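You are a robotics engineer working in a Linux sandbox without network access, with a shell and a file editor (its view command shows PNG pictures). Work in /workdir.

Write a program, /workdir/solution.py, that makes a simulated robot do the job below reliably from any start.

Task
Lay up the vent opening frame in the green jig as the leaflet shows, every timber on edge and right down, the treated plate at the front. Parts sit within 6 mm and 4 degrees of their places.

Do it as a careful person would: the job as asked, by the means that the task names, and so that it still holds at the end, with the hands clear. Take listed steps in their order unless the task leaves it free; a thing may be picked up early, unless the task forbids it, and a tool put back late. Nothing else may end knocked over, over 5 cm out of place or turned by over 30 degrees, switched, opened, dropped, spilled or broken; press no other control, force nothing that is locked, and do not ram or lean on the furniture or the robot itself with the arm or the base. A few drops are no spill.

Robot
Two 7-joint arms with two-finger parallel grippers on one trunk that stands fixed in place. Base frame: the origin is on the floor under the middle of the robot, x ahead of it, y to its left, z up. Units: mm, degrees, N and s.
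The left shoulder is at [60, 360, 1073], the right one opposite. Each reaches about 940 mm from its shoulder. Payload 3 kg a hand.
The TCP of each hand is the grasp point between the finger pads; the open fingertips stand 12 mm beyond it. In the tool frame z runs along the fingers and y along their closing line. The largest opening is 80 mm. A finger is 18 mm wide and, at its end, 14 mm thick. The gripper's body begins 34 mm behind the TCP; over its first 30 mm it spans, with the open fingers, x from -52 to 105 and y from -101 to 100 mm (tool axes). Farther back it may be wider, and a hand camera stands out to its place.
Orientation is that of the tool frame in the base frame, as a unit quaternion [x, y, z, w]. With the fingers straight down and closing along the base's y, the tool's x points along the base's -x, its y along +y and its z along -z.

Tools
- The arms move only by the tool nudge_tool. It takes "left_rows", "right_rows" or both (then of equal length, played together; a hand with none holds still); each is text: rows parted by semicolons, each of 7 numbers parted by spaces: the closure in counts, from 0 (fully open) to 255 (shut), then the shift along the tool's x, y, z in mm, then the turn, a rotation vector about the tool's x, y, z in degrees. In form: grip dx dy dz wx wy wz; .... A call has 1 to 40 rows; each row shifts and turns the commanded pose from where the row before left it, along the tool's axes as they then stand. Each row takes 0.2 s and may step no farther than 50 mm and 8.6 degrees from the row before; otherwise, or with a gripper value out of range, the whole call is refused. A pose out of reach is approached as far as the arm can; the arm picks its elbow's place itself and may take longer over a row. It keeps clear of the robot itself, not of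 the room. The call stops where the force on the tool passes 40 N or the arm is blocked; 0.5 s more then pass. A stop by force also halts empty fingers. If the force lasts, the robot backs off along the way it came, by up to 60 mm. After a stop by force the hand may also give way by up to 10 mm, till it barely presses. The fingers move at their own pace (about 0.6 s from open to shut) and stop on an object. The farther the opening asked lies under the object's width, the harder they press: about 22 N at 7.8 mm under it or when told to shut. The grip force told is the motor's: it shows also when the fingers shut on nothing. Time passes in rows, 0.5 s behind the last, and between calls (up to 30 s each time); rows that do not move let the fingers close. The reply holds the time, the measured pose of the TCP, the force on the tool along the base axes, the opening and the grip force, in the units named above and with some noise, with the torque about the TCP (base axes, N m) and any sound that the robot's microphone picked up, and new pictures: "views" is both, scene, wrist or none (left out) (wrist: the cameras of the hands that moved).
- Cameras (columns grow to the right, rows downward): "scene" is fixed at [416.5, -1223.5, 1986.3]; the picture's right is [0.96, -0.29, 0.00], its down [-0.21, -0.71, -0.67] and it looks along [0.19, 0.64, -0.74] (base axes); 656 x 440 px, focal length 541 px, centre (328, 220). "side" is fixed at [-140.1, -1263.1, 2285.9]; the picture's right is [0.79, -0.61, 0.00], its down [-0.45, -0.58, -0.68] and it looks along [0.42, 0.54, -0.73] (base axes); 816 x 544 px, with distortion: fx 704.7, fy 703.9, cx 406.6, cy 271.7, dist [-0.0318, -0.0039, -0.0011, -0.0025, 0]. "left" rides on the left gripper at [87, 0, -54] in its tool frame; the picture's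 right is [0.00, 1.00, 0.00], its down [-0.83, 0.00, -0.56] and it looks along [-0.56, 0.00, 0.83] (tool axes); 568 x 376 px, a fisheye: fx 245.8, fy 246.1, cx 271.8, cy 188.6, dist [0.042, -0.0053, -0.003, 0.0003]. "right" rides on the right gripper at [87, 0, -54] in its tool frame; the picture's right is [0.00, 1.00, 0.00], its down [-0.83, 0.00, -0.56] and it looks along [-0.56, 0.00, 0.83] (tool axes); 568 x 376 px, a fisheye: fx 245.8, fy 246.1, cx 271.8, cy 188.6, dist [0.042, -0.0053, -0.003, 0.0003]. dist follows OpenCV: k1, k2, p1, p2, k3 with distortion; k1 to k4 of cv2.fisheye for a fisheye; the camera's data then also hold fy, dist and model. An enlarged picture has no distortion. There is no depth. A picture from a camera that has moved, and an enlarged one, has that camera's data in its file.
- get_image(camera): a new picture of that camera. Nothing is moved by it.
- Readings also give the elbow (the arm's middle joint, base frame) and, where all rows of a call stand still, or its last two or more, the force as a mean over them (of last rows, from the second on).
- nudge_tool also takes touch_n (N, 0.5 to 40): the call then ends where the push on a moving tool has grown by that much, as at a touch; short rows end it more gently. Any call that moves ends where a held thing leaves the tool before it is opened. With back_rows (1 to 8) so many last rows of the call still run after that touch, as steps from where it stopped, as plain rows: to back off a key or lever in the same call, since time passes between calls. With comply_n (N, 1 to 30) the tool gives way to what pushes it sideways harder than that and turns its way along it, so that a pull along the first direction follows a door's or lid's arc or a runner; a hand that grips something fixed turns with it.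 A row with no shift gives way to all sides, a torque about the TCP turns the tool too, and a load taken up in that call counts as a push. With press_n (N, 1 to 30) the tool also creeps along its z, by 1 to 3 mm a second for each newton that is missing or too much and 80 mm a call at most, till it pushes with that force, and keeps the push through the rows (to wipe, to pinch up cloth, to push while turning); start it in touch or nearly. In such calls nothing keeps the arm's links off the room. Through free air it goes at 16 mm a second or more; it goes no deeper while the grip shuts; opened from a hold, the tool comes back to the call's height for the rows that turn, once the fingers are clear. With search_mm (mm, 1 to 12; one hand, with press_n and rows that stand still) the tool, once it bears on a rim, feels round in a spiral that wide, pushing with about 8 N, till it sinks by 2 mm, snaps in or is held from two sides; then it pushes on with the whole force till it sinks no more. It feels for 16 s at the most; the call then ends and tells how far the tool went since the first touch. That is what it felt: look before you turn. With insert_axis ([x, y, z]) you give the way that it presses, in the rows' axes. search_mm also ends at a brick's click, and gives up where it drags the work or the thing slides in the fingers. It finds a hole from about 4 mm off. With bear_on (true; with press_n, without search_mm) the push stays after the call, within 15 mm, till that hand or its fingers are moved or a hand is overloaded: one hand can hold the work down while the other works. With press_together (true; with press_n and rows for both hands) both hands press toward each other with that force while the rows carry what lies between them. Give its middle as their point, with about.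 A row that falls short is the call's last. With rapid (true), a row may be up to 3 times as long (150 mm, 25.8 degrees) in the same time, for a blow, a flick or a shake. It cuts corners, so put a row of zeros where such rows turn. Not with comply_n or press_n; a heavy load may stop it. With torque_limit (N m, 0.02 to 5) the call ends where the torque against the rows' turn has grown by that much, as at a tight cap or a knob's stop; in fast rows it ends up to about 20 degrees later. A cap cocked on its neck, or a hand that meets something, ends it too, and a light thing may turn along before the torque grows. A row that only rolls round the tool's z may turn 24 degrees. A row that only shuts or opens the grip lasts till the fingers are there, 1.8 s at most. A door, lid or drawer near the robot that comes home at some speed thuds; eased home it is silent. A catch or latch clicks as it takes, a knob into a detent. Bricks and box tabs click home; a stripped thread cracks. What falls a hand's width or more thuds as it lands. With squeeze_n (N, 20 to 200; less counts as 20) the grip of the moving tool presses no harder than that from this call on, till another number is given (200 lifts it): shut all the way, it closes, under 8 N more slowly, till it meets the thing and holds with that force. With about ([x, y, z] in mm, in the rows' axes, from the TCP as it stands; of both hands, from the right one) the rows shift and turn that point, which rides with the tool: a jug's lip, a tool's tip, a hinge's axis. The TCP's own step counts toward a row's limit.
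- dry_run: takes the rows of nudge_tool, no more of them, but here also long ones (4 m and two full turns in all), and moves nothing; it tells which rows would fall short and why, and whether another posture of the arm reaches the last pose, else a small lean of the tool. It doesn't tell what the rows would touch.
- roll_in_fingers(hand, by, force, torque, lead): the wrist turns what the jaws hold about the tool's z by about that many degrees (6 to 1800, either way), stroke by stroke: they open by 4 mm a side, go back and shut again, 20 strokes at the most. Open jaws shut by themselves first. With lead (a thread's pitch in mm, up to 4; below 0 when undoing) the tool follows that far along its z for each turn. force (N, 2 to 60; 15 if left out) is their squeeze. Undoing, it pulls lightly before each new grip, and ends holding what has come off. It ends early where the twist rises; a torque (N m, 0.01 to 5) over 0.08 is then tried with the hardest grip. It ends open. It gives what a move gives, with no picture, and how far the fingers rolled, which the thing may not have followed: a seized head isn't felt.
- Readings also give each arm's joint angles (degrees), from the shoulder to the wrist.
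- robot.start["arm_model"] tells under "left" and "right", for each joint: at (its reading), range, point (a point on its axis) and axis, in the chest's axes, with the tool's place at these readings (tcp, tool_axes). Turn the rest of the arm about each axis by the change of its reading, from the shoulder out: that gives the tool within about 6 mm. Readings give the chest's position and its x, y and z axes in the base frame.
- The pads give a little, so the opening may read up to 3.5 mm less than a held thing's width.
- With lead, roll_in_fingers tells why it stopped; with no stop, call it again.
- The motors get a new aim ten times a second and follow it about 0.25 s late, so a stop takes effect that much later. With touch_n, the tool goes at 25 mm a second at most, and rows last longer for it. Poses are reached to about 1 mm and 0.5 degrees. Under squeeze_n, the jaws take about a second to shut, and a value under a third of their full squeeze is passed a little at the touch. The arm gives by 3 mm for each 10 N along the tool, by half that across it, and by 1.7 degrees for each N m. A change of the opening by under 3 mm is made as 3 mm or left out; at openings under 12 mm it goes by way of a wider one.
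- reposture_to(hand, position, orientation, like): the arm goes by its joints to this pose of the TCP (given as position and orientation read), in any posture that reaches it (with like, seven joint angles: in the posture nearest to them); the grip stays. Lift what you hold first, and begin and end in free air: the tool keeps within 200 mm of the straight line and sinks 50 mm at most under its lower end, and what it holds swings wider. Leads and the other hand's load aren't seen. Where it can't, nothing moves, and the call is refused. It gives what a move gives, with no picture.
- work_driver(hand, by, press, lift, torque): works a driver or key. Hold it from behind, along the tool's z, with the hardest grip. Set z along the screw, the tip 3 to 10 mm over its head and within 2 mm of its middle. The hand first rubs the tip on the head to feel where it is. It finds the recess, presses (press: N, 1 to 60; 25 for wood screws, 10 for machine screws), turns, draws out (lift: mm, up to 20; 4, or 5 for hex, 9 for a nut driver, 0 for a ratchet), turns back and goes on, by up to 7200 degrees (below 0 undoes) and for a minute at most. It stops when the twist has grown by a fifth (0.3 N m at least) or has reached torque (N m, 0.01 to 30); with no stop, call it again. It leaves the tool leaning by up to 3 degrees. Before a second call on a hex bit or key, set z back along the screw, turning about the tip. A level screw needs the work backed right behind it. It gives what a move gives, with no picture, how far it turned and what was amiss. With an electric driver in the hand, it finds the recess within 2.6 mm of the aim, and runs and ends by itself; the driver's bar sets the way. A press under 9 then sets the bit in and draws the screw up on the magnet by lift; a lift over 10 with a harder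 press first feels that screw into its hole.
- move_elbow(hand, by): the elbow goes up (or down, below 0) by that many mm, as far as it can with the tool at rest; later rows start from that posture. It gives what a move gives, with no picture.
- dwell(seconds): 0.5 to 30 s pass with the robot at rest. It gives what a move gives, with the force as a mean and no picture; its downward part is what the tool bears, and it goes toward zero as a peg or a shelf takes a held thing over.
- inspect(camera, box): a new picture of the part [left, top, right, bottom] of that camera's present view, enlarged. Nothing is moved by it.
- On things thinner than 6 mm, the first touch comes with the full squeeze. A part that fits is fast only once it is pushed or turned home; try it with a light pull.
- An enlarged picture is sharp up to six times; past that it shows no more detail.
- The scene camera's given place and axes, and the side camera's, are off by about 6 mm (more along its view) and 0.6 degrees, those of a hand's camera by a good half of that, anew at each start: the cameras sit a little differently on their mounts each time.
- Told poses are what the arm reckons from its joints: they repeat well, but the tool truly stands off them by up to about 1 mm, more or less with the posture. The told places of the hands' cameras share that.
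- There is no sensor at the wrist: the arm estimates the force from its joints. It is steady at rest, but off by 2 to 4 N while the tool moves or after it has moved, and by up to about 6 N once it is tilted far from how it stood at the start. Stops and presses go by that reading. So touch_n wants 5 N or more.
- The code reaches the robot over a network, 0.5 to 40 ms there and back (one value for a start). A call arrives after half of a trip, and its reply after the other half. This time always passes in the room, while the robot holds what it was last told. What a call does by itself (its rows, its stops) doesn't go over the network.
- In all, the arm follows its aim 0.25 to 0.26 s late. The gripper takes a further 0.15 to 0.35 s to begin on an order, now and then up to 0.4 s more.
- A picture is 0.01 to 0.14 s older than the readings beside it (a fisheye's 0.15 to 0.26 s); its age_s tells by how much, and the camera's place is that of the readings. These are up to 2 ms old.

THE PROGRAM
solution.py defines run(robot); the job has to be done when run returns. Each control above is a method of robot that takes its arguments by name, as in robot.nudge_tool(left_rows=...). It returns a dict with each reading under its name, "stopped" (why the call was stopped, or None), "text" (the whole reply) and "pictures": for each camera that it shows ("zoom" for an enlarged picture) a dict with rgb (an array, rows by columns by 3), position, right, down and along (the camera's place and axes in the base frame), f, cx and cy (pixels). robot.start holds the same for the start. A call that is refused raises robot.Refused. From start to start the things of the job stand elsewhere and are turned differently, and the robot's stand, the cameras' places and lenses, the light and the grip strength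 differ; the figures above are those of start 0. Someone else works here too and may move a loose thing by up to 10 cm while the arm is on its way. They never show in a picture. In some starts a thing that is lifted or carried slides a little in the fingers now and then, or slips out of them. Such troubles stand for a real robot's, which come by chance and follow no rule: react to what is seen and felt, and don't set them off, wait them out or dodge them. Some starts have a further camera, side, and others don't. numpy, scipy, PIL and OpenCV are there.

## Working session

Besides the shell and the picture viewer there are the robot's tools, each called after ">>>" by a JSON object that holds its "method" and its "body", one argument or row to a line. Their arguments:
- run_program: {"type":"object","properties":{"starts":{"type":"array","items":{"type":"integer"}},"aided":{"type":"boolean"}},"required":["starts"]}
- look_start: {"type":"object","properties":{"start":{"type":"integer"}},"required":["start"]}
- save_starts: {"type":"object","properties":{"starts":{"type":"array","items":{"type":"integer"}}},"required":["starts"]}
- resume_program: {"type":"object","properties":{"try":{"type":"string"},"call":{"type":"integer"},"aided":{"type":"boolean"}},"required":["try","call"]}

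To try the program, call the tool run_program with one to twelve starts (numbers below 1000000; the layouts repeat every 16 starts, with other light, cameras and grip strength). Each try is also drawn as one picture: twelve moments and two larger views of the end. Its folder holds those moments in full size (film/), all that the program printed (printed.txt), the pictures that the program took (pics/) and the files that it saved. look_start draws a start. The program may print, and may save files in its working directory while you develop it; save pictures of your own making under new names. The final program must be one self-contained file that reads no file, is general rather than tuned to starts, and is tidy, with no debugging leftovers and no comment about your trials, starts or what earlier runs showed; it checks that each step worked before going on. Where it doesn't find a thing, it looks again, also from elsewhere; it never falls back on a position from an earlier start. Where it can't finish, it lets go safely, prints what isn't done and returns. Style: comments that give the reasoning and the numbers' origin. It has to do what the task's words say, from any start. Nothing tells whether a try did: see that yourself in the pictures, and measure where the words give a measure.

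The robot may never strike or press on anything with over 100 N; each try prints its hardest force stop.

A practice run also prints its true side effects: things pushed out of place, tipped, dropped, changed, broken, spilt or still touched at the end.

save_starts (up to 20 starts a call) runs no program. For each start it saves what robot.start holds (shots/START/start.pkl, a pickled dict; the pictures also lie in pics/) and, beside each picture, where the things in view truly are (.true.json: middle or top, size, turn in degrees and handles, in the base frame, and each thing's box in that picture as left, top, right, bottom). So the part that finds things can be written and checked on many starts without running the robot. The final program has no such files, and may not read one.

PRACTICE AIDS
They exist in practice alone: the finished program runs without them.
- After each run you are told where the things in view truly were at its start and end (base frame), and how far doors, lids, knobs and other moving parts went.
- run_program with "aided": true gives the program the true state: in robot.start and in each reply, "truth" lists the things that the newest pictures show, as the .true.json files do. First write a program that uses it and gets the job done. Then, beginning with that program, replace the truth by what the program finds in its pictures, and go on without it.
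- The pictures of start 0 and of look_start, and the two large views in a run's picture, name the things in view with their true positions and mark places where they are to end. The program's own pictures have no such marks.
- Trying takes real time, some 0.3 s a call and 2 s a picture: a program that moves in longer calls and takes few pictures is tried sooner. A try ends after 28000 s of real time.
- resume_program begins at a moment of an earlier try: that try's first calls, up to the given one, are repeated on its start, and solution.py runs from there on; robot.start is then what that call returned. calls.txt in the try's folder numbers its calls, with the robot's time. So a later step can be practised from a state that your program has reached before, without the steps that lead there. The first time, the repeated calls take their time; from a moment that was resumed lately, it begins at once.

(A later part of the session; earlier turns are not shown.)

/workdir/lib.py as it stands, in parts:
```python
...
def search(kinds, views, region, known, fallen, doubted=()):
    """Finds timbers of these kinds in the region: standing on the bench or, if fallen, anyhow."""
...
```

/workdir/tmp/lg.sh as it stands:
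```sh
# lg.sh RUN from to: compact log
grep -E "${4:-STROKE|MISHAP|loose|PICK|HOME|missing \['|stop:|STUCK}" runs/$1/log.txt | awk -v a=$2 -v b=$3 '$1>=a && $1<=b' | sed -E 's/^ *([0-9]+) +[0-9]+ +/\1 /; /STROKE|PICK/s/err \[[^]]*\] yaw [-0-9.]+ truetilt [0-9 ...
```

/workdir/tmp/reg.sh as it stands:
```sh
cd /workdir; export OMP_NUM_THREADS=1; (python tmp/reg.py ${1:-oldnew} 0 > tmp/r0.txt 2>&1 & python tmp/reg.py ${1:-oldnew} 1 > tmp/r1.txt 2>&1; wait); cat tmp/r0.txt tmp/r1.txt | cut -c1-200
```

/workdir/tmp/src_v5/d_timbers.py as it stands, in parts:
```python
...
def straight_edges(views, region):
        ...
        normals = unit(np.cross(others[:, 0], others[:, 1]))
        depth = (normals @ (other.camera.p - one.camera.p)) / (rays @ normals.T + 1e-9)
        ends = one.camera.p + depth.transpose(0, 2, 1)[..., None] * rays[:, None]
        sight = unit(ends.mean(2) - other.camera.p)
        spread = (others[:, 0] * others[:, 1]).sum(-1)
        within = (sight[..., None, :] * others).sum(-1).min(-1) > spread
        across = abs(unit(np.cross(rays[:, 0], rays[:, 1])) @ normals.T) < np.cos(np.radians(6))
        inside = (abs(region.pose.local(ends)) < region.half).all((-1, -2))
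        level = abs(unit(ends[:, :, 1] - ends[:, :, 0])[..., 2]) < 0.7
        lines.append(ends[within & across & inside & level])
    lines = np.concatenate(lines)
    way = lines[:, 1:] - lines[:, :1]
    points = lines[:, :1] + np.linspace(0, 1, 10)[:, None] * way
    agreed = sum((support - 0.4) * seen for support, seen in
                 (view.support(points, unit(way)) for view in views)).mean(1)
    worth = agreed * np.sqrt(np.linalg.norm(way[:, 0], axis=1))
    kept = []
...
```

```bash
cd /workdir; pkill -f tmp/reg.py; export OMP_NUM_THREADS=1; sh tmp/reg.sh new > tmp/reg_before.txt 2>&1; cp -r src tmp/src_v6; cp solution.py tmp/solution_056.py; sed -i 's/\[\.\.\., 2\]) < 0\.7$/[..., 2]) < 0.85/' src/d_timbers.py; diff -r src tmp/src_v6; ./build.sh; sh tmp/reg.sh new > tmp/reg_after.txt 2>&1; echo finished
```

```text
Still running in the background as job /tmp/bash_jobs.1000/277afdd721a3 (pid 17101).
```

```bash
cd /workdir; cat tmp/reg_before.txt | tail -50; for i in $(seq 1 56); do [ -f /tmp/bash_jobs.1000/277afdd721a3/rc ] && break; sleep 10; done; cat /tmp/bash_jobs.1000/277afdd721a3/stdout
```

```text
043_43_4 top t3 [164.   0.  45.] MISSING | hea t38 [ 142. -156.  118.] b0.42 d1 t38
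044_46_228 top t91 [ 103. -231.   55.] b0.77 d1 t89 | kin t90 [ 119. -379.    1.] b0.28 d196 t4 BAD | hea t13 [ 103. -487.   29.] b0.43 d0 t13
044_47_108 sol t90 [-32. 247.  83.] b0.61 d7 t89 BAD | sol t90 [-27. 243.  83.] b0.61 d1 t89
044_53_1023 sol t87 [ 28. 214.  78.] b0.62 d0 t88 | cri t0 [136. 343.  26.] MISSING
044_53_763 sol t87 [ -5. 237.  81.] b0.71 d0 t88 | kin t1 [-75. 331.  27.] MISSING
056_322_1082 cri t90 [-208.  427.   14.] b0.80 d15 t90 BAD
056_322_293 hea t86 [  37. -472.   59.] MISSING | hea t86 [  30. -472.   59.] MISSING | hea t86 [  21. -472.   59.] MISSING | hea t86 [  11. -472.   59.] MISSING | hea t86 [   1. -472.   58.] MISSING
056_322_327 hea t86 [ -73. -473.   57.] b0.74 d2 t81 BAD | cri t0 [-128. -334.   26.] b0.84 d1 t0 | sil t0 [  24. -597.   26.] b0.49 d1 t0
056_322_680 hea t90 [-116. -476.    1.] b0.89 d50 t0 BAD
056_327_452 jac t90 [-224.  142.   69.] MISSING
cases 103 bad 14 backing [0.42 0.62 0.8 ] 698s
044_46_211 top t91 [ 103. -231.   55.] b0.79 d2 t89 | kin t90 [ 119. -379.    1.] b0.32 d140 t13 BAD
044_49_409 kin t56 [ -1. 193.  39.] b0.46 d6 t65 BAD | cri t90 [-190.  429.    1.] b0.83 d1 t90
044_53_1103 cri t0 [136. 343.  26.] MISSING
044_53_315 sol t88 [-10. 234.  81.] b0.67 d1 t88 | kin t0 [-77. 328.  26.] MISSING
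044_53_387 sol t88 [-10. 234.  81.] b0.67 d1 t88 | kin t0 [-77. 328.  26.] MISSING
044_53_447 sol t88 [-10. 234.  81.] b0.67 d1 t88 | kin t0 [-77. 328.  26.] MISSING
044_53_800 sol t87 [  5. 231.  80.] b0.67 d0 t88 | kin t0 [-74. 332.  26.] MISSING
044_53_857 sol t87 [ 22. 223.  79.] b0.68 d1 t87 | kin t0 [-74. 332.  26.] b0.55 d5 t0 | cri t0 [135. 344.  26.] MISSING
044_53_896 sol t87 [ 22. 223.  79.] b0.64 d1 t88 | cri t0 [135. 344.  26.] MISSING
044_53_967 sol t87 [ 28. 214.  78.] b0.64 d0 t88 | cri t0 [136. 343.  26.] MISSING
056_322_310 hea t86 [ -30. -473.   58.] MISSING | hea t86 [ -39. -473.   58.] MISSING | hea t86 [ -48. -473.   58.] MISSING | hea t86 [ -58. -473.   57.] MISSING | hea t86 [ -73. -473.   57.] MISSING 
056_322_360 hea t86 [ -74. -473.   57.] b0.49 d7 t86 BAD
cases 103 bad 17 backing [0.54 0.66 0.79] 689s
diff -r src/d_timbers.py tmp/src_v6/d_timbers.py
148c148
<         level = abs(unit(ends[:, :, 1] - ends[:, :, 0])[..., 2]) < 0.85
---
>         level = abs(unit(ends[:, :, 1] - ends[:, :, 0])[..., 2]) < 0.7
finished
```

```bash
cd /workdir; diff <(sort tmp/reg_before.txt) <(sort tmp/reg_after.txt) | cut -c1-200; sh tmp/lg.sh 056_start331 1 900 'MISHAP|PICK|STROKE|loose' | cut -c1-150 | sed -n 10,70p
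```

```text
22,24c22,23
< 056_327_452 jac t90 [-224.  142.   69.] MISSING
< cases 103 bad 14 backing [0.42 0.62 0.8 ] 698s
< cases 103 bad 17 backing [0.54 0.66 0.79] 689s
---
> cases 103 bad 13 backing [0.42 0.62 0.8 ] 650s
> cases 103 bad 17 backing [0.54 0.66 0.79] 642s
296 MISHAP a timber slipped from the fingers [-59 486 73]
317 loose header [-59 486 26] h180 t0 err [-0 0 0] yaw -0 truetilt 0
317 PICK left header [-59 486 26] h180 t0 d18 L-5 u0 o52 r0 -> bench [-149 352 26]
337 PICK right header [-149 352 26] h180 t0 d12 L0 u0 o52 r0 -> slot [80 1 174]
368 PICK left jack stud [-103 558 26] h176 t0 d12 L0 u0 o52 r0 -> slot [-39 179 174]
384 MISHAP FORCED drop [-70 411 159]
406 loose jack stud [-65 499 26] h179 t0 err [-0 0 0] yaw -0 truetilt 0
406 PICK left jack stud [-65 499 26] h179 t0 d12 L0 u0 o52 r0 -> slot [-39 179 174]
420 MISHAP FORCED drop [-49 286 165]
442 loose jack stud [-39 378 23] h1 t0 err [-0 -0 -2] yaw 0 truetilt 0
442 PICK left jack stud [-39 378 23] h1 t0 d12 L0 u0 o52 r0 -> slot [-39 179 174]
449 MISHAP a timber isn't where it was [-39 379 24]
470 loose jack stud [-38 379 24] h-179 t0 err [0 0 -1] yaw -0 truetilt 0
470 PICK left jack stud [-38 379 24] h-179 t0 d12 L0 u0 o52 r0 -> slot [-39 179 174]
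499 PICK left jack stud [132 604 26] h8 t0 d18 L0 u0 o52 r0 -> bench [-109 352 26]
513 MISHAP FORCED drop [81 551 74]
533 loose jack stud [133 604 26] h4 t0 err [-0 0 0] yaw -0 truetilt 0
533 PICK left jack stud [133 604 26] h4 t0 d18 L0 u0 o52 r0 -> bench [-129 352 26]
553 PICK right jack stud [-128 352 26] h0 t0 d12 L0 u0 o52 r0 -> slot [-39 -179 174]
584 PICK right cripple [-118 -313 26] h1 t0 d18 L0 u0 o80 r0 -> slot [-76 -140 162]
599 MISHAP FORCED drop [-79 -182 161]
619 loose cripple [-66 -367 1] h54 t90 err [-1 -0 -0] yaw 0 truetilt 90
619 PICK right cripple [-228 -316 26] h-0 t0 d12 L0 u0 o80 r0 -> slot [-76 -140 162]
630 MISHAP a timber slipped from the fingers [-228 -316 98]
647 loose cripple [-66 -367 1] h54 t90 err [-1 0 0] yaw 0 truetilt 90
647 loose cripple [-229 -316 26] h0 t0 err [-1 -0 0] yaw -0 truetilt 0
647 PICK right cripple [-229 -316 26] h0 t0 d12 L0 u0 o80 r0 -> slot [-76 -140 162]
676 PICK right cripple [-66 -367 1] h54 t90 d44 L80 u-0 o80 r0 -> bench [-69 -412 1]
700 PICK right cripple [-69 -412 1] h90 t90 d54 L101 u-0 o80 r0 -> bench [-109 -352 26]
718 MISHAP the fingers met something [-69 -412 1]
735 loose jack stud [-36 178 44] h-180 t0 err [-0 -5 0] yaw 0 truetilt 0
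735 loose cripple [11 -426 4] h-90 t90 err [-2 -0 3] yaw -0 truetilt 90
744 PICK right cripple [11 -426 4] h-90 t90 d44 L69 u0 o80 r0 -> bench [-89 -412 1]
770 PICK right cripple [-88 -412 1] h-90 t90 d64 L101 u0 o80 r0 -> bench [-69 -487 26]
795 PICK right cripple [-69 -486 26] h-165 t0 d8 L0 u0 o80 r0 -> slot [-76 140 162]
825 PICK left cripple [135 319 26] h167 t0 d8 L-10 u0 o52 r0 -> slot [-103 0 162]
851 PICK right sill [-26 -592 26] h9 t0 d12 L0 u0 o52 r0 -> slot [-48 1 174]
```

```bash
cd /workdir; sh tmp/lg.sh 056_start324 360 760 'MISHAP|PICK|STROKE|loose|exam' | cut -c1-150; python - <<'E'
import cv2
im=cv2.imread('runs/056_start324/film.png'); print(im.shape); cv2.imwrite('pics/b.png',im[600:])
E
```

```text
372 MISHAP FORCED drop [-71 250 170]
395 loose jack stud [-75 346 26] h176 t0 err [-1 -0 0] yaw -0 truetilt 0
395 PICK right jack stud [-75 346 26] h176 t0 d12 L10 u0 o52 r0 -> slot [-39 -179 174]
427 exam jack stud [-40 -182 45] h179 t0 err [-1 0 1] yaw -0 truetilt 0 clarity 0.86
427 PICK left cripple [118 332 26] h0 t0 d12 L-4 u0 o80 r0 -> slot [-76 140 162]
460 exam cripple [-108 145 45] h-179 t0 err [-0 0 1] yaw 0 truetilt 0 clarity 0.98
460 PICK right cripple [-198 -327 26] h11 t0 d12 L0 u0 o76 r0 -> slot [-76 -140 162]
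471 MISHAP a timber slipped from the fingers [-199 -327 146]
489 loose cripple [-109 -327 26] h-3 t0 err [-3 8 0] yaw -18 truetilt 0
489 loose cripple [-228 -361 1] h-46 t90 err [-1 -0 -0] yaw -0 truetilt 90
489 PICK right cripple [-109 -327 26] h-3 t0 d12 L0 u0 o80 r0 -> slot [-76 -140 162]
517 MISHAP the cripple doesn't go into its place [-107 -144 44]
544 loose cripple [-228 -360 1] h-46 t90 err [-1 0 -0] yaw -0 truetilt 90
544 loose cripple [-80 -366 26] h175 t0 err [-0 -0 0] yaw 0 truetilt 0
544 PICK right cripple [-80 -366 26] h175 t0 d18 L0 u0 o80 r0 -> slot [-76 -140 162]
573 exam cripple [-108 -144 45] h179 t0 err [-0 0 1] yaw -0 truetilt 0 clarity 0.98
573 PICK right cripple [-228 -360 1] h-46 t90 d44 L-69 u-0 o80 r0 -> bench [-78 -426 1]
593 MISHAP FORCED drop [-125 -361 49]
613 loose cripple [-216 -364 1] h130 t90 err [-1 0 -0] yaw -0 truetilt 90
613 PICK right cripple [-216 -364 1] h130 t90 d44 L-69 u0 o80 r0 -> bench [-58 -426 1]
637 PICK right cripple [-58 -426 1] h105 t90 d24 L-35 u0 o80 r0 -> bench [-78 -366 26]
662 PICK right cripple [-78 -366 26] h150 t0 d18 L0 u0 o52 r0 -> slot [-103 0 162]
688 exam cripple [-108 -0 45] h-179 t0 err [-1 0 0] yaw 0 truetilt 180 clarity 0.86
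688 PICK right sill [-14 -605 26] h3 t0 d12 L0 u0 o52 r0 -> slot [-48 1 174]
702 MISHAP FORCED drop [-26 -407 171]
722 loose sill [-26 -505 26] h-87 t0 err [-12 100 0] yaw 89 truetilt 0
722 PICK right sill [-26 -505 26] h-87 t0 d12 L0 u0 o52 r0 -> slot [-48 1 174]
751 exam sill [-51 -0 44] h-90 t0 err [-37 606 18] yaw 86 truetilt 0 clarity 0.93
(1000, 1280, 3)
```

```bash
cd /workdir; awk '$1>=470 && $1<=499' runs/056_start331/log.txt | cut -c1-190; echo; awk '$1>=553 && $1<=584' runs/056_start331/log.txt | cut -c1-190; echo;  awk '$1>=647 && $1<=851' runs/056_start331/log.txt | grep -v '  fit' | cut -c1-190
```

```text
 470   807   loose jack stud [-38.7 379.6  24.5] h-179.1 t0.1 err [ 0.3  0.6 -1.5] yaw -0.1 truetilt 0
 470   807   missing []
 470   807 PICK left jack stud [-38.7 379.6  24.5] h-179.1 t0.1 err [ 0.3  0.6 -1.5] yaw -0.1 truetilt 0 d12 L0 u0 o52 r0 -> slot [-39.5 179.  174.3]
 473   819   fit 1 jack stud [-40.1 379.5  24.5] h-179.2 t0.1 err [-1.1  0.5 -1.5] yaw -0.2 truetilt 0 clarity 0.80
 477   827   fit 2 jack stud [-39.4 379.6  24.5] h-179.1 t0.1 err [-0.4  0.6 -1.5] yaw -0.1 truetilt 0 clarity 0.59
 479   831   feel False tcp [-39.4 379.7  57.4] F [ 0.7 -1.2  1.1] 
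 480   833   took 38.0 36.2 jack stud [-39.6 379.8  24.3] h-179.1 t0.1 err [-0.6  0.8 -2.7] yaw -0.1 truetilt 0
 483   836   hold slide -1.3 swing 0.1 score 0.42
 486   841   hold slide -1.5 swing 0.4 score 0.41
 488   850   feel False tcp [-39.5 183.8 146.3] F [-0.6 -1.8 -0.5] jack stud [-39.4 183.8 113.4] h-179.9 t0.2 err [-0.4  0.8 -1.6] yaw 0.1 truetilt 0
 490   851   hold slide -3.0 swing 0.1 score 0.48
 491   854   feel False tcp [-39.2 184.  103.2] F [-0.3 -0.2 -1.8] jack stud [-39.1 184.   73.3] h180.0 t0.3 err [-0.1  0.   1.3] yaw -0.0 truetilt 0
 499   864   exam jack stud [-36.9 183.9  44.8] h-179.9 t0.4 err [-0.9 -0.1  0.8] yaw 0.1 truetilt 0 clarity 0.92
 499   864 PICK left jack stud [132.3 604.5  26.5] h8.7 t0.0 err [-1.7 -0.5  0.5] yaw -0.3 truetilt 0 d18 L0 u0 o52 r0 -> bench [-109.2  352.6   26.5]

 553   964 PICK right jack stud [-128.8  352.9   26.5] h0.0 t0.0 err [-0.8 -0.1  0.5] yaw 0.0 truetilt 0 d12 L0 u0 o52 r0 -> slot [ -39.5 -179.   174.3]
 556   978    joints nudge right [-98. -64. 113.  62.  56.  84.  27.] [566. 204. 985.]
 558   979   fit 1 jack stud [-128.3  353.2   26.5] h-0.1 t0.0 err [-0.3  0.2  0.5] yaw -0.1 truetilt 0 clarity 0.79
 562   982   fit 2 jack stud [-128.4  353.1   26.5] h-0.1 t0.0 err [-0.4  0.1  0.5] yaw -0.1 truetilt 0 clarity 0.79
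 564   986   feel False tcp [-128.1  352.8   59. ] F [-0.4  0.9 -0.6] 
 565   988   took 38.0 36.0 jack stud [-129.2  353.6   26.4] h-0.4 t0.1 err [-1.2  0.6 -0.6] yaw -0.4 truetilt 0
 568   991   hold slide -1.0 swing -0.5 score 0.48
 571  1000   hold slide -0.5 swing 0.0 score 0.54
 573  1008   feel False tcp [ -38.8 -183.7  146.1] F [-1.7  0.  -3.5] jack stud [ -39.1 -183.7  113.6] h0.1 t0.1 err [-2.1  0.3 -0.4] yaw 0.1 truetilt 0
 575  1009   hold slide -0.3 swing 0.0 score 0.48
 576  1013   feel False tcp [ -38.4 -183.6  103.6] F [-0.5  0.8 -3.1] jack stud [ -38.7 -183.6   71.1] h0.1 t0.1 err [-1.7 -0.6  0.1] yaw 0.1 truetilt 0
 579  1018    joints nudge right [-138.  -57.  116.   65.   46.   98.  -13.] [ 742. -273. 1002.]
 584  1022   exam jack stud [ -37.  -183.4   46.3] h-179.9 t0.6 err [-2.  -0.4  2.3] yaw 0.1 truetilt 0 clarity 0.90
 584  1022 PICK right cripple [-118.  -313.    26.5] h1.0 t0.0 err [-1.  -0.   0.5] yaw -0.0 truetilt 0 d18 L0 u0 o80 r0 -> slot [ -76.  -140.   162.5]

 647  1132   loose cripple [ -66.3 -367.     1. ] h54.9 t90.0 err [-1.3  0.   0. ] yaw 0.9 truetilt 90
 647  1132   loose cripple [-229.4 -316.4   26.5] h0.6 t0.0 err [-1.4 -0.4  0.5] yaw -0.4 truetilt 0
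 647  1132   missing []
 647  1132 PICK right cripple [-229.4 -316.4   26.5] h0.6 t0.0 err [-1.4 -0.4  0.5] yaw -0.4 truetilt 0 d12 L0 u0 o80 r0 -> slot [ -76.  -140.   162.5]
 656  1152   feel False tcp [-229.2 -316.5   58.8] F [-1.5  0.8  0.1] 
 657  1154   took 70.0 36.2 cripple [-229.3 -316.5   26.4] h0.6 t0.2 err [-0.3 -0.5 -0.6] yaw -0.4 truetilt 0
 661  1166   feel False tcp [ -81.1 -144.8  145.5] F [-0.5  0.  -2.2] cripple [ -81.1 -144.8  113.2] h0.1 t0.2 err [-0.1  0.2  0.2] yaw 0.1 truetilt 0
 662  1170   feel False tcp [ -80.6 -144.5   77.7] F [-1.1  2.  -0.3] cripple [ -80.6 -144.5   45.4] h-0.0 t0.2 err [-0.6 -0.5 -0.6] yaw -0.0 truetilt 0
 664  1174 HOME right cripple [ -80.  -144.    44.5] h180.0 t0.0 err [0.  0.  0.5] yaw 0.0 truetilt 0
 668  1188   feel False tcp [ -28.8 -138.6   59.1] F [-0.8  0.7 -0.5] 
 669  1191   feel False tcp [ -63.5 -137.9   60.5] F [ 4.1  1.1 -0.6] 
 676  1199   exam cripple [-108.3 -145.    45. ] h-180.0 t0.3 err [-0.3  0.   1. ] yaw 0.0 truetilt 0 clarity 0.98
 676  1199 PICK right cripple [ -66.3 -367.     1. ] h54.9 t90.0 err [-1.3  0.   0. ] yaw 0.9 truetilt 90 d44 L80 u-0 o80 r0 -> bench [ -69.2 -412.4    1. ]
 693  1224   feel False tcp [ -66.8 -367.2    1.8] F [ 0.   0.7 -1.4] 
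 694  1227   took 70.0 36.3 cripple [ -66.5 -367.5    1. ] h54.4 t90.0 err [-1.5 -0.5  0. ] yaw 0.4 truetilt 90
 698  1234   feel False tcp [ -69.5 -412.1    1.9] F [-1.1  0.2  6.5] cripple [ -69.  -412.1    1.1] h90.2 t90.0 err [-1.  -0.1  0.1] yaw 0.2 truetilt 90
 700  1238 PICK right cripple [ -69.  -412.1    1. ] h90.0 t90.0 err [-1.  -0.1  0. ] yaw 0.0 truetilt 90 d54 L101 u-0 o80 r0 -> bench [-109.2 -352.4   26.5]
 718  1261    stop: stopped in row 10 (right hand): the force on the tool changed by as much as was asked; the commanded pose now  [-0.5  1.1  3.6]
 718  1261   feel True tcp [ -58.1 -412.4   24. ] F [-0.5  1.1  3.6] 
 718  1261 MISHAP the fingers met something [ -69. -412.    1.]
 719  1264 RESCAN [ -68.7 -411.9    1. ] ['cripple']
 735  1284   loose jack stud [-36.8 178.1  44.5] h-180.0 t0.0 err [-0.8 -5.9  0.5] yaw 0.0 truetilt 0
 735  1284   loose cripple [  11.1 -426.7    4.4] h-90.4 t90.0 err [-2.9 -0.7  3.4] yaw -0.4 truetilt 90
 735  1284   missing []
 744  1302   exam jack stud [-37.  183.8  44.4] h180.0 t0.1 err [-1.  -0.2  0.4] yaw -0.0 truetilt 0 clarity 0.74
 744  1302 PICK right cripple [  11.1 -426.7    4.4] h-90.4 t90.0 err [-2.9 -0.7  3.4] yaw -0.4 truetilt 90 d44 L69 u0 o80 r0 -> bench [ -89.2 -412.4    1. ]
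 763  1334   feel False tcp [  12.5 -426.6    5.5] F [-0.5 -0.3 -0.1] 
 764  1336   took 70.0 35.5 cripple [  12.1 -426.6    4.1] h-90.0 t90.0 err [-1.9 -0.6  3.1] yaw -0.0 truetilt 90
 768  1343    stop: stopped in row 9 (right hand): the force on the tool changed by as much as was asked; the commanded pose now l [-1.   0.  -0.3]
 768  1343   feel True tcp [ -88.2 -412.5    5.4] F [-1.   0.  -0.3] cripple [ -88.5 -412.5    4.3] h-89.9 t90.0 err [-1.5 -0.5  3.3] yaw 0.1 truetilt 90
 770  1347 PICK right cripple [ -88.5 -412.5    1. ] h-90.0 t90.0 err [-0.5 -0.5  0. ] yaw 0.0 truetilt 90 d64 L101 u0 o80 r0 -> bench [ -69.2 -487.4   26.5]
 788  1369   feel False tcp [ -69.7 -411.9    2.5] F [-0.8  0.4  0.8] 
 789  1372   took 70.0 36.2 cripple [ -89.3 -411.9    1. ] h-89.9 t90.0 err [-1.3  0.1  0. ] yaw 0.1 truetilt 90
 793  1382   feel False tcp [ -69.8 -485.4   46.6] F [-3.   1.3  7.4] cripple [ -69.5 -486.9   27. ] h-165.1 t0.1 err [-1.5  0.1  0. ] yaw -0.1 truetilt 0
 795  1387 PICK right cripple [ -69.5 -486.9   26.5] h-165.0 t0.0 err [-1.5 -0.9  0.5] yaw -0.0 truetilt 0 d8 L0 u0 o80 r0 -> slot [-76.  140.  162.5]
 806  1405   feel False tcp [ -68.9 -486.6   62.7] F [-1.3  1.2 -0.7] 
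 807  1407   took 70.0 36.1 cripple [ -69.2 -486.8   26.5] h-164.7 t0.2 err [-1.2  0.2 -0.5] yaw 0.3 truetilt 0
 811  1422   feel False tcp [-80.8 145.  149.6] F [-0.2  1.5 -1.9] cripple [-80.8 145.1 113.4] h180.0 t0.0 err [-0.8  0.1  0.4] yaw -0.0 truetilt 0
 812  1426   feel False tcp [-80.4 144.7  84.2] F [-0.5  0.  -1.4] cripple [-80.4 144.8  48. ] h180.0 t0.0 err [-0.4 -0.2 -0. ] yaw -0.0 truetilt 0
 814  1430 HOME right cripple [-80.  144.   44.5] h180.0 t0.0 err [3.  0.  0.5] yaw 0.0 truetilt 0
 817  1438   feel False tcp [-29.4 138.3  60. ] F [-0.6 -0.6 -1.2] 
 818  1441   feel False tcp [-63.5 137.8  60.9] F [2.9 0.7 0.5] 
 825  1449   exam cripple [-108.2  144.2   45.1] h-180.0 t0.1 err [-0.2 -0.8  1.1] yaw 0.0 truetilt 0 clarity 0.98
 825  1449 PICK left cripple [135.5 319.8  26.5] h167.4 t0.0 err [-1.5 -1.2  0.5] yaw 0.4 truetilt 0 d8 L-10 u0 o52 r0 -> slot [-103.     0.   162.5]
 836  1472   feel False tcp [135.8 320.6  62.6] F [-0.4  1.5  1.5] 
 837  1474   took 38.0 36.3 cripple [136.1 320.5  26.5] h166.9 t0.1 err [-0.9  0.5 -0.5] yaw -0.1 truetilt 0
 841  1487   feel False tcp [-108.6    0.3  150.1] F [-0.8  1.7  0.8] cripple [-108.4    0.2  114. ] h-179.9 t0.3 err [-1.4  0.2 -0. ] yaw 0.1 truetilt 0
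 842  1490   feel False tcp [-108.     0.    80.8] F [-0.8  1.2  2. ] cripple [-107.8   -0.1   44.7] h-179.9 t0.3 err [-0.8 -0.1 -0.3] yaw 0.1 truetilt 0
 851  1504   exam cripple [-108.2   -0.3   44.6] h-179.7 t0.2 err [-1.2 -0.3  0.6] yaw 0.3 truetilt 0 clarity 0.96
 851  1504 PICK right sill [ -26.6 -592.8   26.5] h9.0 t0.0 err [-1.6 -0.8  0.5] yaw 0.0 truetilt 0 d12 L0 u0 o52 r0 -> slot [-48.    1.2 174.4]
```

```bash
cd /workdir; cat src/e_arm.py | sed -n 1,330p
```

```text
# ---------------------------------------------------------------- the arms

class Mishap(Exception):
    """Things aren't as they were thought to be around this place: look there again."""

    def __init__(self, why, place):
        super().__init__(why)
        self.place = np.array(place, float)


class Stuck(Exception):
    """There is no way to go on."""


@functools.lru_cache(None)
def hand_parts(opening):
    """The hand in the tool's frame; its underside was measured by touch."""
    tips = [Box(Pose((0, side * (opening / 2 + 7), -11)), (9.5, 7, 11 + TIP)) for side in (-1, 1)]
    backs = [Box(Pose((0, side * (opening / 2 + 13), -12), turn(X, side * 12)), (10.5, 7, 23))
             for side in (-1, 1)]
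    return tips + backs + [Box.spanning(-22, 22, -101, 101, -70, -34),      # body
                           Box.spanning(-52, 0, -101, 101, -70, -42),       # its cable socket
                           Box.spanning(72, 106, -35, 35, -70, -45),        # camera
                           Box.spanning(-60, 120, -105, 105, -150, -70),
                           Box.spanning(-110, 110, -110, 110, -270, -150)]  # wrist


def hand_boxes(tool, opening):
    return [box.at(tool @ box.pose) for box in hand_parts(opening)]


def hand_room(tools, opening, solids):
    """For each pose of the tool, how far each part of the hand stays from the solids."""
    p, R, half = stacked(hand_parts(opening))
    places, axes = np.array([tool.p for tool in tools]), np.array([tool.R for tool in tools])
    parts = ((p @ axes.transpose(0, 2, 1) + places[:, None]).reshape(-1, 3),
             (axes[:, None] @ R).reshape(-1, 3, 3), np.tile(half, (len(tools), 1)))
    return clearance(parts, stacked(solids)).min(1).reshape(len(tools), -1)


class Arm:
    """One arm. Its poses are in the jig's frame, as this arm's own camera has found it."""

    def __init__(self, robot, name):
        self.robot, self.name = robot, name
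        self.side = 1 if name == "left" else -1
        self.frame = Pose()
        self.error, self.cast = np.zeros(6), np.zeros(3)    # of its camera's mount and colours
        self.read(robot.start)
        self.aim = self.told    # the commanded pose, which the rows move on from
        self.opening = 80.0
        self.held = None        # the timber in the fingers, in the tool's frame

    def read(self, reply):
        axes = Rotation.from_quat(reply[self.name + "_orientation"]).as_matrix()
        self.told = Pose(reply[self.name + "_position"], axes)
        self.width = reply[self.name + "_gripper_width"]
        self.force = np.array(reply[self.name + "_wrist_force"])
        self.joints = np.array(reply[self.name + "_joint angles"])

    @property
    def pose(self):
        return self.frame.inv() @ self.told

    @property
    def shoulder(self):
        return self.frame.local(SHOULDER[self.name])

    def twist(self, R):
        """The hand's turn about the vertical, counted the way in which the wrist has room."""
        M = R @ DOWN
        angle = np.degrees(np.arctan2(M[1, 0] - M[0, 1], M[0, 0] + M[1, 1]))
        return (135 - self.side * angle) % 360 - 135

    def reaches(self, pose):
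        """Whether the arm gets there; the pose may hold several places."""
        way = pose.p - WRIST_BACK * pose.R[:, 2] - self.shoulder
        x, y, z = (way @ pose.R).T
        aside = np.hypot(x, y) - WRIST_SIDE
        stretch = np.hypot(z, aside)
        if stretch.max() > WRIST_REACH or stretch.min() < WRIST_NEAR:
            return False
        # With the elbow up, the hand can't bend back much beyond the line of the forearm.
        cosine = (stretch ** 2 + FOREARM ** 2 - UPPER_ARM ** 2) / (2 * stretch * FOREARM)
        if np.degrees(np.arctan2(aside, z) - np.arccos(cosine)).min() < 12:
            return False
        last = -self.side * np.degrees(np.arctan2(way[..., 1], way[..., 0])) - self.twist(pose.R)
        return LAST_JOINT[0] < last.min() and last.max() < LAST_JOINT[1]

    def between(self, one, other, part):
        """The pose part of the way from one to the other, never through the wrist's dead end."""
        swing = self.side * (self.twist(one.R) - self.twist(other.R))
        rest = turn_of(one.R.T @ turn(Z, -swing) @ other.R)
        R = turn(Z, part * swing) @ one.R @ turn(rest, part)
        return Pose(one.p + part * (other.p - one.p), R)

    def rows(self, poses, step, spin):
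        """Rows through the poses, of step mm and spin degrees at most, easing in and out."""
        path = [self.aim] + [self.frame @ pose for pose in poses]
        marks = np.cumsum([0] + [
            max(np.linalg.norm(b.p - a.p) / step, 1e-3,
                2 * np.linalg.norm(turn_of(a.R.T @ self.between(a, b, 0.5).R)) / spin)
            for a, b in zip(path, path[1:])])
        count = int(np.ceil(marks[-1])) + 2 * (marks[-1] > 0.3)
        speeds = np.minimum(np.minimum(np.arange(count), np.arange(count)[::-1]) + 1, 3)
        rows, last = [], path[0]
        for mark in np.cumsum(speeds) / speeds.sum() * marks[-1]:
            k = min(np.searchsorted(marks, mark), len(poses))
            part = (mark - marks[k - 1]) / (marks[k] - marks[k - 1])
            pose = self.between(path[k - 1], path[k], part)
            change, last = last.inv() @ pose, pose
            rows.append([*change.p, *turn_of(change.R)])
        return rows

    def words(self, rows):
        closure = round(255 * (1 - self.opening / 80))
        text = "; ".join(f"{closure} " + " ".join(f"{v:.4f}" for v in row) for row in rows)
        return {self.name + "_rows": text}

    def play(self, rows, **options):
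        """Runs the rows and tells whether they were stopped."""
        for i in range(0, len(rows), 40):
            reply = self.robot.nudge_tool(**self.words(rows[i:i + 40]), **options)
            self.read(reply)
            for row in rows[i:i + 40]:
                self.aim = self.aim.nudged(row)
            off = self.aim.inv() @ self.told
            twisted = np.linalg.norm(turn_of(off.R))
            # A stop, or a row out of reach, ends the call and leaves the aim about at the tool.
            stopped = reply["stopped"] or "out of reach" in reply["text"]
            if stopped or "press_n" in options or np.linalg.norm(off.p) > 8 or twisted > 4:
                self.aim = Pose(self.told.p, self.told.R if twisted > 1 else self.aim.R)
            gone = "left the tool" in (reply["stopped"] or "")
            if self.held and (gone or self.width < self.held.extent(Y) - 6):
                place, self.held = (self.pose @ self.held.pose).p, None
                raise Mishap("a timber slipped from the fingers", place)
            if stopped:
                return True
        return False

    def move(self, *poses, step=40.0, spin=7.5):
        """Goes through free air."""
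        if self.play(self.rows(poses, step, spin)):
            raise Mishap("the arm was held up", self.pose.p)
        # A pose is met within 0.5 mm, so what stays over several moves is a slip of the aim.
        off = self.aim.inv() @ self.told
        self.aim = self.aim.nudged([*(0.5 * off.p), *(0.25 * turn_of(off.R))])

    def feel(self, *poses, force, step=5.0, spin=2.0):
        """Goes slowly and tells whether a push of this force has stopped it."""
        return self.play(self.rows(poses, step, spin), touch_n=force)

    def grip(self, opening):
        """Sets the fingers, and waits out their 0.75 s of delay and 0.6 s of travel."""
        if opening != self.opening:
            self.opening = opening
            self.play([np.zeros(6)] * 6)

    def drawn_in(self, pose):
        """The pose, moved toward the shoulder as far as it takes to come within reach."""
        inward = unit((self.shoulder - pose.p) * (1, 1, 0))
        nearer = (pose.shifted(pull * inward) for pull in range(0, 400, 10))
        return next(filter(self.reaches, nearer), pose)

    def travel(self, pose, height):
        """Takes the empty hand to the pose, by way of this height."""
        here = self.pose
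        if np.linalg.norm((here.p - pose.p)[:2]) < 15 and abs(turn_of(here.R.T @ pose.R)).max() < 5:
            return self.move(pose)
        # A hand that leans far hangs lower than its fingers.
        height += max(p.p[2] - TIP - box.heights()[0]
                      for p in (here, pose) for box in hand_boxes(p, 80))
        up, over = (p.shifted(Z * max(height - p.p[2], 0)) for p in (here, pose))
        if here.p[2] < height:
            self.move(self.drawn_in(up))
        way = (self.between(up, over, part) for part in np.linspace(0.1, 1, 10))
        self.move(*map(self.drawn_in, way))
        if pose.p[2] < height:
            self.move(pose)

    def wound_up(self):
        """Near the shoulder, joints 1 and 3 line up and may wind against each other."""
        return abs(self.joints[[0, 2, 4]]).max() > 95

    def unwind(self):
        """Goes to the parking place by the joints, into a posture with room to all sides."""
        self.read(self.robot.reposture_to(hand=self.name, position=list(PARKING[self.name]),
                                          orientation=[0, 1, 0, 0], like=POSTURE))
        self.aim = self.told

    def picture(self, box=WIDE, frame=None):
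        # Pictures are up to 0.26 s old, so the arm must have stood for that long.
        self.play([np.zeros(6)] * 2)
        reply = self.robot.inspect(camera=self.name, box=box)
        view = View(reply["pictures"]["zoom"], self.told.p, self.width,
                    frame or self.frame, self.error)
        view.cast = self.cast
        return view

    def look(self, eye, points, height, weights=None):
        """A view of the points from the eye, or from as near to it as the arm reaches."""
        options, here = [], self.twist(self.pose.R)
        inward = unit((self.shoulder - eye) * (1, 1, 0))
        for pull, twist, lean in itertools.product(
                range(0, 400, 20), range(-30, 181, 30), range(-30, 31, 15)):
            R = turn(Z, -self.side * twist) @ DOWN @ turn(Y, lean)
            pose = Pose(eye + pull * inward - R @ MOUNT.p, R)
            if self.reaches(pose):
                u, v, w = (pose @ MOUNT).local(points).T
                # The wide picture, less its lower part, where the fingers are.
                shown = (abs(u) < 0.97 * w) & (v > -1.25 * w) & (v < 0.35 * w)
                cost = pull + 0.2 * (abs(twist - here) + abs(lean))
                options.append((cost - 400 * np.average(shown, weights=weights), pose))
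        if not options:
            raise Stuck(f"the {self.name} hand can't look at {np.round(eye)}")
        self.travel(min(options, key=lambda option: option[0])[1], height)
        return self.picture()

    def scan(self, eyes, points, height):
        """A view from each eye, turned toward those points that have been seen least so far."""
        views, seen = [], np.zeros(len(points))
        for eye in eyes:
            views.append(self.look(np.array(eye, float), points, height, 0.3 ** seen))
            seen += views[-1].shows(points)
        return views

    def take(self, timber):
        """Shuts the fingers on the timber. They centre it and square it up."""
        seat = self.pose.inv() @ timber.pose
        across = abs(seat.R[1]).argmax()
        self.grip(0.0)
        if abs(self.width - 2 * timber.half[across]) > 5:
            raise Mishap("the fingers didn't find the timber's sides", timber.pose.p)
        normal = seat.R[:, across] * np.sign(seat.R[1, across])
        square = turn(unit(np.cross(normal, Y)), np.degrees(np.arccos(min(normal[1], 1.0))))
        self.held = timber.at(Pose(square @ seat.p * (1, 0, 1), square @ seat.R))

    def check_hold(self, pushed=False):
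        """Looks how the held timber sits in the fingers; tells by how many degrees it swung."""
        if self.held.kind == "cripple":
            return 0.0          # too short to swing, and for its edges to tell
        now, score = in_fingers(self.held, self.picture(CLOSE, self.told), pushed)
        swing = turn_of(now.pose.R @ self.held.pose.R.T)[1]
        # A true fit scores 0.3 and more, and errs by up to 1.5 mm and 1 degree.
        if score < 0.25 or (abs(swing) < 1.2 and np.linalg.norm(now.pose.p - self.held.pose.p) < 2):
            return 0.0
        self.held = now
        return swing

    def holding(self, pose):
        """The tool's pose that puts the held timber at this pose."""
        return pose @ self.held.pose.inv()

    def carried(self):
        return self.held.at(self.pose @ self.held.pose)

    def let_go(self, opening):
        timber, self.held = self.carried(), None
        self.grip(opening)
        return timber
```

```bash
cd /workdir; awk '$1>=460 && $1<=545' runs/056_start324/log.txt | cut -c1-200
```

```text
 460   833   exam cripple [-108.6  145.7   45. ] h-179.9 t0.0 err [-0.6  0.7  1. ] yaw 0.1 truetilt 0 clarity 0.98
 460   833 PICK right cripple [-198.6 -327.6   26.5] h11.4 t0.0 err [-1.6 -0.6  0.5] yaw -0.6 truetilt 0 d12 L0 u0 o76 r0 -> slot [ -76.  -140.   162.5]
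 463   839   fit 1 cripple [-198.3 -326.2   26.5] h12.0 t0.0 err [-1.3  0.8  0.5] yaw 0.0 truetilt 0 clarity 0.98
 467   849   fit 2 cripple [-198.5 -326.4   26.5] h11.8 t0.0 err [-1.5  0.6  0.5] yaw -0.2 truetilt 0 clarity 0.90
 469   852   feel False tcp [-198.6 -325.9   59.1] F [ 0.6  0.5 -0.7] 
 470   854   took 70.0 23.9 cripple [-198.6 -326.5   26.5] h11.7 t0.0 err [-1.6  0.5 -0.5] yaw -0.3 truetilt 0
 471   857    stop: stopped in row 8 (right hand): the held thing left the tool; the commanded pose is now the measured one [-0.7  1.1 -1.6]
 471   857 MISHAP a timber slipped from the fingers [-199. -327.  146.]
 473   861 RESCAN [-198.9 -326.6  146.4] ['cripple']
 489   878   loose cripple [-109.3 -327.4   26.5] h-3.0 t0.0 err [-3.3  8.6  0.5] yaw -18.0 truetilt 0
 489   878   loose cripple [-228.6 -361.2    1. ] h-46.2 t90.0 err [-1.6 -0.2 -0. ] yaw -0.2 truetilt 90
 489   878   missing []
 489   878 PICK right cripple [-109.3 -327.4   26.5] h-3.0 t0.0 err [-3.3  8.6  0.5] yaw -18.0 truetilt 0 d12 L0 u0 o80 r0 -> slot [ -76.  -140.   162.5]
 492   888   fit 1 cripple [-111.  -329.1   26.5] h-3.5 t0.0 err [-5.   6.9  0.5] yaw -18.5 truetilt 0 clarity 0.19
 496   894   fit 2 cripple [-109.5 -329.2   26.5] h-1.2 t0.0 err [-3.5  6.8  0.5] yaw -16.2 truetilt 0 clarity 0.41
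 498   898   feel False tcp [-108.8 -329.3   58.5] F [-0.9  0.8 -1.4] 
 499   900   took 73.4 24.4 cripple [-108.7 -328.8   26.9] h-1.0 t0.2 err [-2.7 10.2 -0.1] yaw -11.0 truetilt 0
 503   911   feel False tcp [ -80.  -139.1  156.9] F [-4.3  9.2 18.5] cripple [ -79.8 -138.8  124.9] h0.0 t0.4 err [-0.8 14.2 -7.1] yaw 0.0 truetilt 11
 504   913    stop: stopped in row 6 (right hand): the force on the tool changed by as much as was asked; the commanded pose now l [-0.4  0.6  0.5]
 504   913   feel True tcp [ -79.9 -140.9  143.2] F [-0.4  0.6  0.5] cripple [ -79.8 -140.8  111.2] h0.0 t0.2 err [ -0.8  11.2 -18.8] yaw 0.0 truetilt 17
 507   919   feel False tcp [ -80.1 -146.5  145.6] F [ 0.8  0.2 -2.1] cripple [ -80.1 -146.4  113.6] h0.0 t0.2 err [ -1.1  11.6 -19.4] yaw 0.0 truetilt 17
 508   921    stop: stopped in row 5 (right hand): the force on the tool changed by as much as was asked; the commanded pose now l [-1.5  1.5  0.7]
 508   921   feel True tcp [ -79.6 -146.5  145. ] F [-1.5  1.5  0.7] cripple [ -79.5 -146.4  113. ] h-0.1 t0.3 err [ -1.5  11.6 -19. ] yaw -0.1 truetilt 17
 511   928   feel False tcp [ -81.5 -143.   144.9] F [-0.7  1.8 -2. ] cripple [ -81.5 -142.9  112.9] h-0.1 t0.2 err [ -1.5  11.1 -19.1] yaw -0.1 truetilt 17
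 512   929    stop: stopped in row 5 (right hand): the force on the tool changed by as much as was asked; the commanded pose now l [-1.2  2.1  0.5]
 512   929   feel True tcp [ -80.9 -141.8  143.7] F [-1.2  2.1  0.5] cripple [ -80.8 -141.9  111.7] h-0.2 t0.5 err [ -0.8  11.1 -19.3] yaw -0.2 truetilt 17
 515   936   feel False tcp [ -80.5 -145.4  145.4] F [ 0.   1.3 -0.4] cripple [ -80.5 -145.1  113.4] h-0.2 t0.2 err [ -1.5  10.9 -19.6] yaw -0.2 truetilt 17
 516   937    stop: stopped in row 5 (right hand): the force on the tool changed by as much as was asked; the commanded pose now l [0.7 1.7 0.3]
 516   937   feel True tcp [ -80.2 -144.8  144.5] F [0.7 1.7 0.3] cripple [ -80.2 -144.7  112.5] h0.1 t0.2 err [ -1.2  11.3 -19.5] yaw 0.1 truetilt 17
 517   939 MISHAP the cripple doesn't go into its place [-107. -144.   44.]
 521   948   feel False tcp [ -78.  -336.3   55.3] F [ 0.3  0.7 -0.3] cripple [ -78.  -336.3   23.3] h0.3 t0.3 err [ -2.   10.7 -18.7] yaw 0.3 truetilt 17
 524   954 RESCAN [-107.  -144.    44.5] []
 544   983   fit 5 cripple [ -79.2 -331.8   26.5] h4.1 t0.0 err [ 0.8 34.2  0.5] yaw 9.1 truetilt 0 clarity 0.21
 544   983   loose cripple [-228.  -360.8    1. ] h-46.3 t90.0 err [-1.   0.2 -0. ] yaw -0.3 truetilt 90
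 544   983   loose cripple [ -80.3 -366.3   26.5] h175.1 t0.0 err [-0.3 -0.3  0.5] yaw 0.1 truetilt 0
 544   983   missing []
 544   983 PICK right cripple [ -80.3 -366.3   26.5] h175.1 t0.0 err [-0.3 -0.3  0.5] yaw 0.1 truetilt 0 d18 L0 u0 o80 r0 -> slot [ -76.  -140.   162.5]
```

View /workdir/pics/b.png

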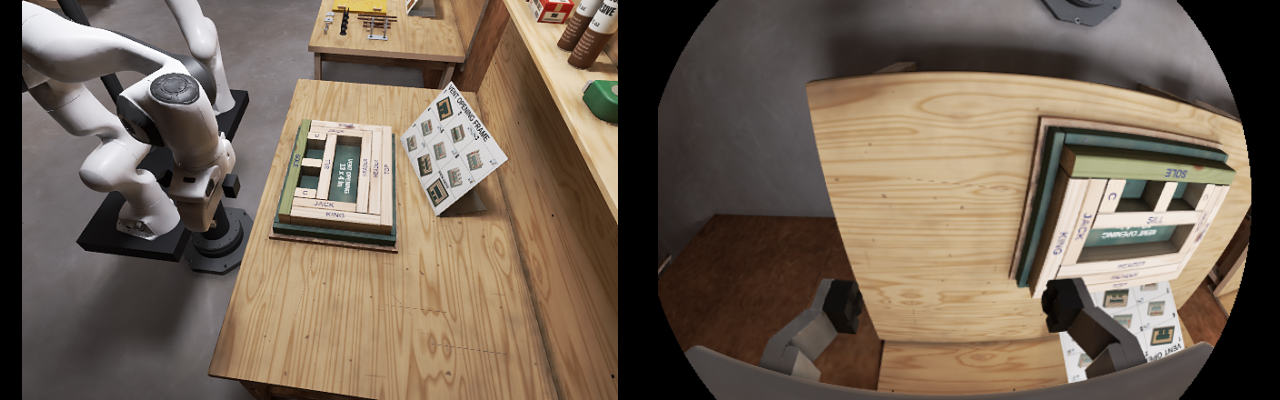

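```bash
cd /workdir; cat > tmp/clar.py <<'E'
import re,glob,numpy as np
rows=[]
for f in sorted(glob.glob('/workdir/runs/0[45]*_start*/log.txt')):
    run=f.split('/')[-2]
    if int(run[:3])<46: continue
    for l in open(f):
        m=re.search(r'^\s*(\d+).*fit ([24]) (.+?) \[(.*?)\] h(\S+) t(\S+) err \[(.*?)\] yaw (\S+) truetilt (\S+) clarity (\S+)',l)
        if m:
            e=np.array(m[7].split(),float); rows.append((run,int(m[1]),int(m[2]),m[3],np.linalg.norm(e[:2]),abs(float(m[8])),float(m[6]),float(m[10])))
print(len(rows))
for kind in ('cripple','other'):
  for n in (2,4):
    R=[r for r in rows if (r[3]=='cripple')==(kind=='cripple') and r[2]==n]
    good=np.array([r[7] for r in R if r[4]<4.5]); print(kind,n,len(R),'good pct',np.percentile(good,[0,1,2,5,10,25,50]).round(2),'below .5:',(good<0.5).sum(),'.25-.5:',((good<0.5)&(good>0.25)).sum())
    print('   bad',[(r[0][:3]+r[0][9:],r[1],round(r[4]),round(r[5]),r[7]) for r in R if r[4]>=4.5])
E
python tmp/clar.py
```

```text
1210
cripple 2 254 good pct [0.58 0.61 0.63 0.69 0.72 0.77 0.84] below .5: 0 .25-.5: 0
   bad [('055301', 978, 56, 31, 0.86), ('055307', 659, 59, 5, 0.89), ('055307', 712, 120, 23, 0.78), ('056322', 1164, 111, 65, 0.91), ('056324', 496, 8, 16, 0.41)]
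cripple 4 43 good pct [0.47 0.56 0.64 0.72 0.73 0.82 0.87] below .5: 1 .25-.5: 1
   bad [('055301', 960, 52, 44, 0.88), ('055307', 616, 57, 3, 0.83), ('055307', 641, 96, 85, 0.86), ('055310', 688, 6, 0, 0.17), ('056322', 1146, 50, 5, 0.91)]
other 2 878 good pct [0.   0.52 0.6  0.72 0.75 0.79 0.82] below .5: 6 .25-.5: 4
   bad [('04664', 266, 23, 0, 0.18), ('04665', 96, 19, 0, 0.89), ('04665', 245, 19, 0, 0.84), ('04665', 330, 20, 0, 0.89), ('04666', 285, 13, 0, 0.11), ('04667', 127, 23, 0, 0.17), ('04667', 696, 185, 2, 0.86), ('04667', 780, 257, 9, 0.01), ('04667', 812, 257, 9, 0.51), ('04668', 167, 63, 0, 0.03), ('04668', 713, 60, 7, 0.75), ('04668', 813, 20, 0, 0.88), ('04669', 225, 12, 0, 0.32), ('04669', 1134, 10, 0, 0.24), ('04669', 1225, 12, 0, 0.74), ('04671', 96, 17, 0, 0.18), ('04672', 127, 8, 0, 0.44), ('04672', 546, 44, 1, 0.79), ('04672', 690, 255, 4, 0.73), ('04886', 284, 65, 0, 0.06), ('04888', 738, 59, 1, 0.34), ('04889', 127, 6, 0, 0.13), ('04889', 592, 44, 2, 0.82), ('04890', 96, 10, 0, 0.38), ('04893', 309, 12, 3, 0.01), ('04894', 433, 63, 2, 0.09), ('055302', 1009, 8, 30, 0.78), ('055307', 544, 39, 0, 0.87), ('055310', 414, 97, 7, 0.17), ('056322', 699, 44, 2, 0.82), ('056324', 729, 101, 89, 0.9)]
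other 4 35 good pct [0.53 0.54 0.54 0.57 0.6  0.75 0.8 ] below .5: 0 .25-.5: 0
   bad [('04665', 140, 19, 0, 0.78), ('04665', 373, 20, 0, 0.55), ('055311', 679, 130, 89, 0.33), ('056327', 500, 146, 90, 0.18), ('056327', 576, 147, 89, 0.19)]
```

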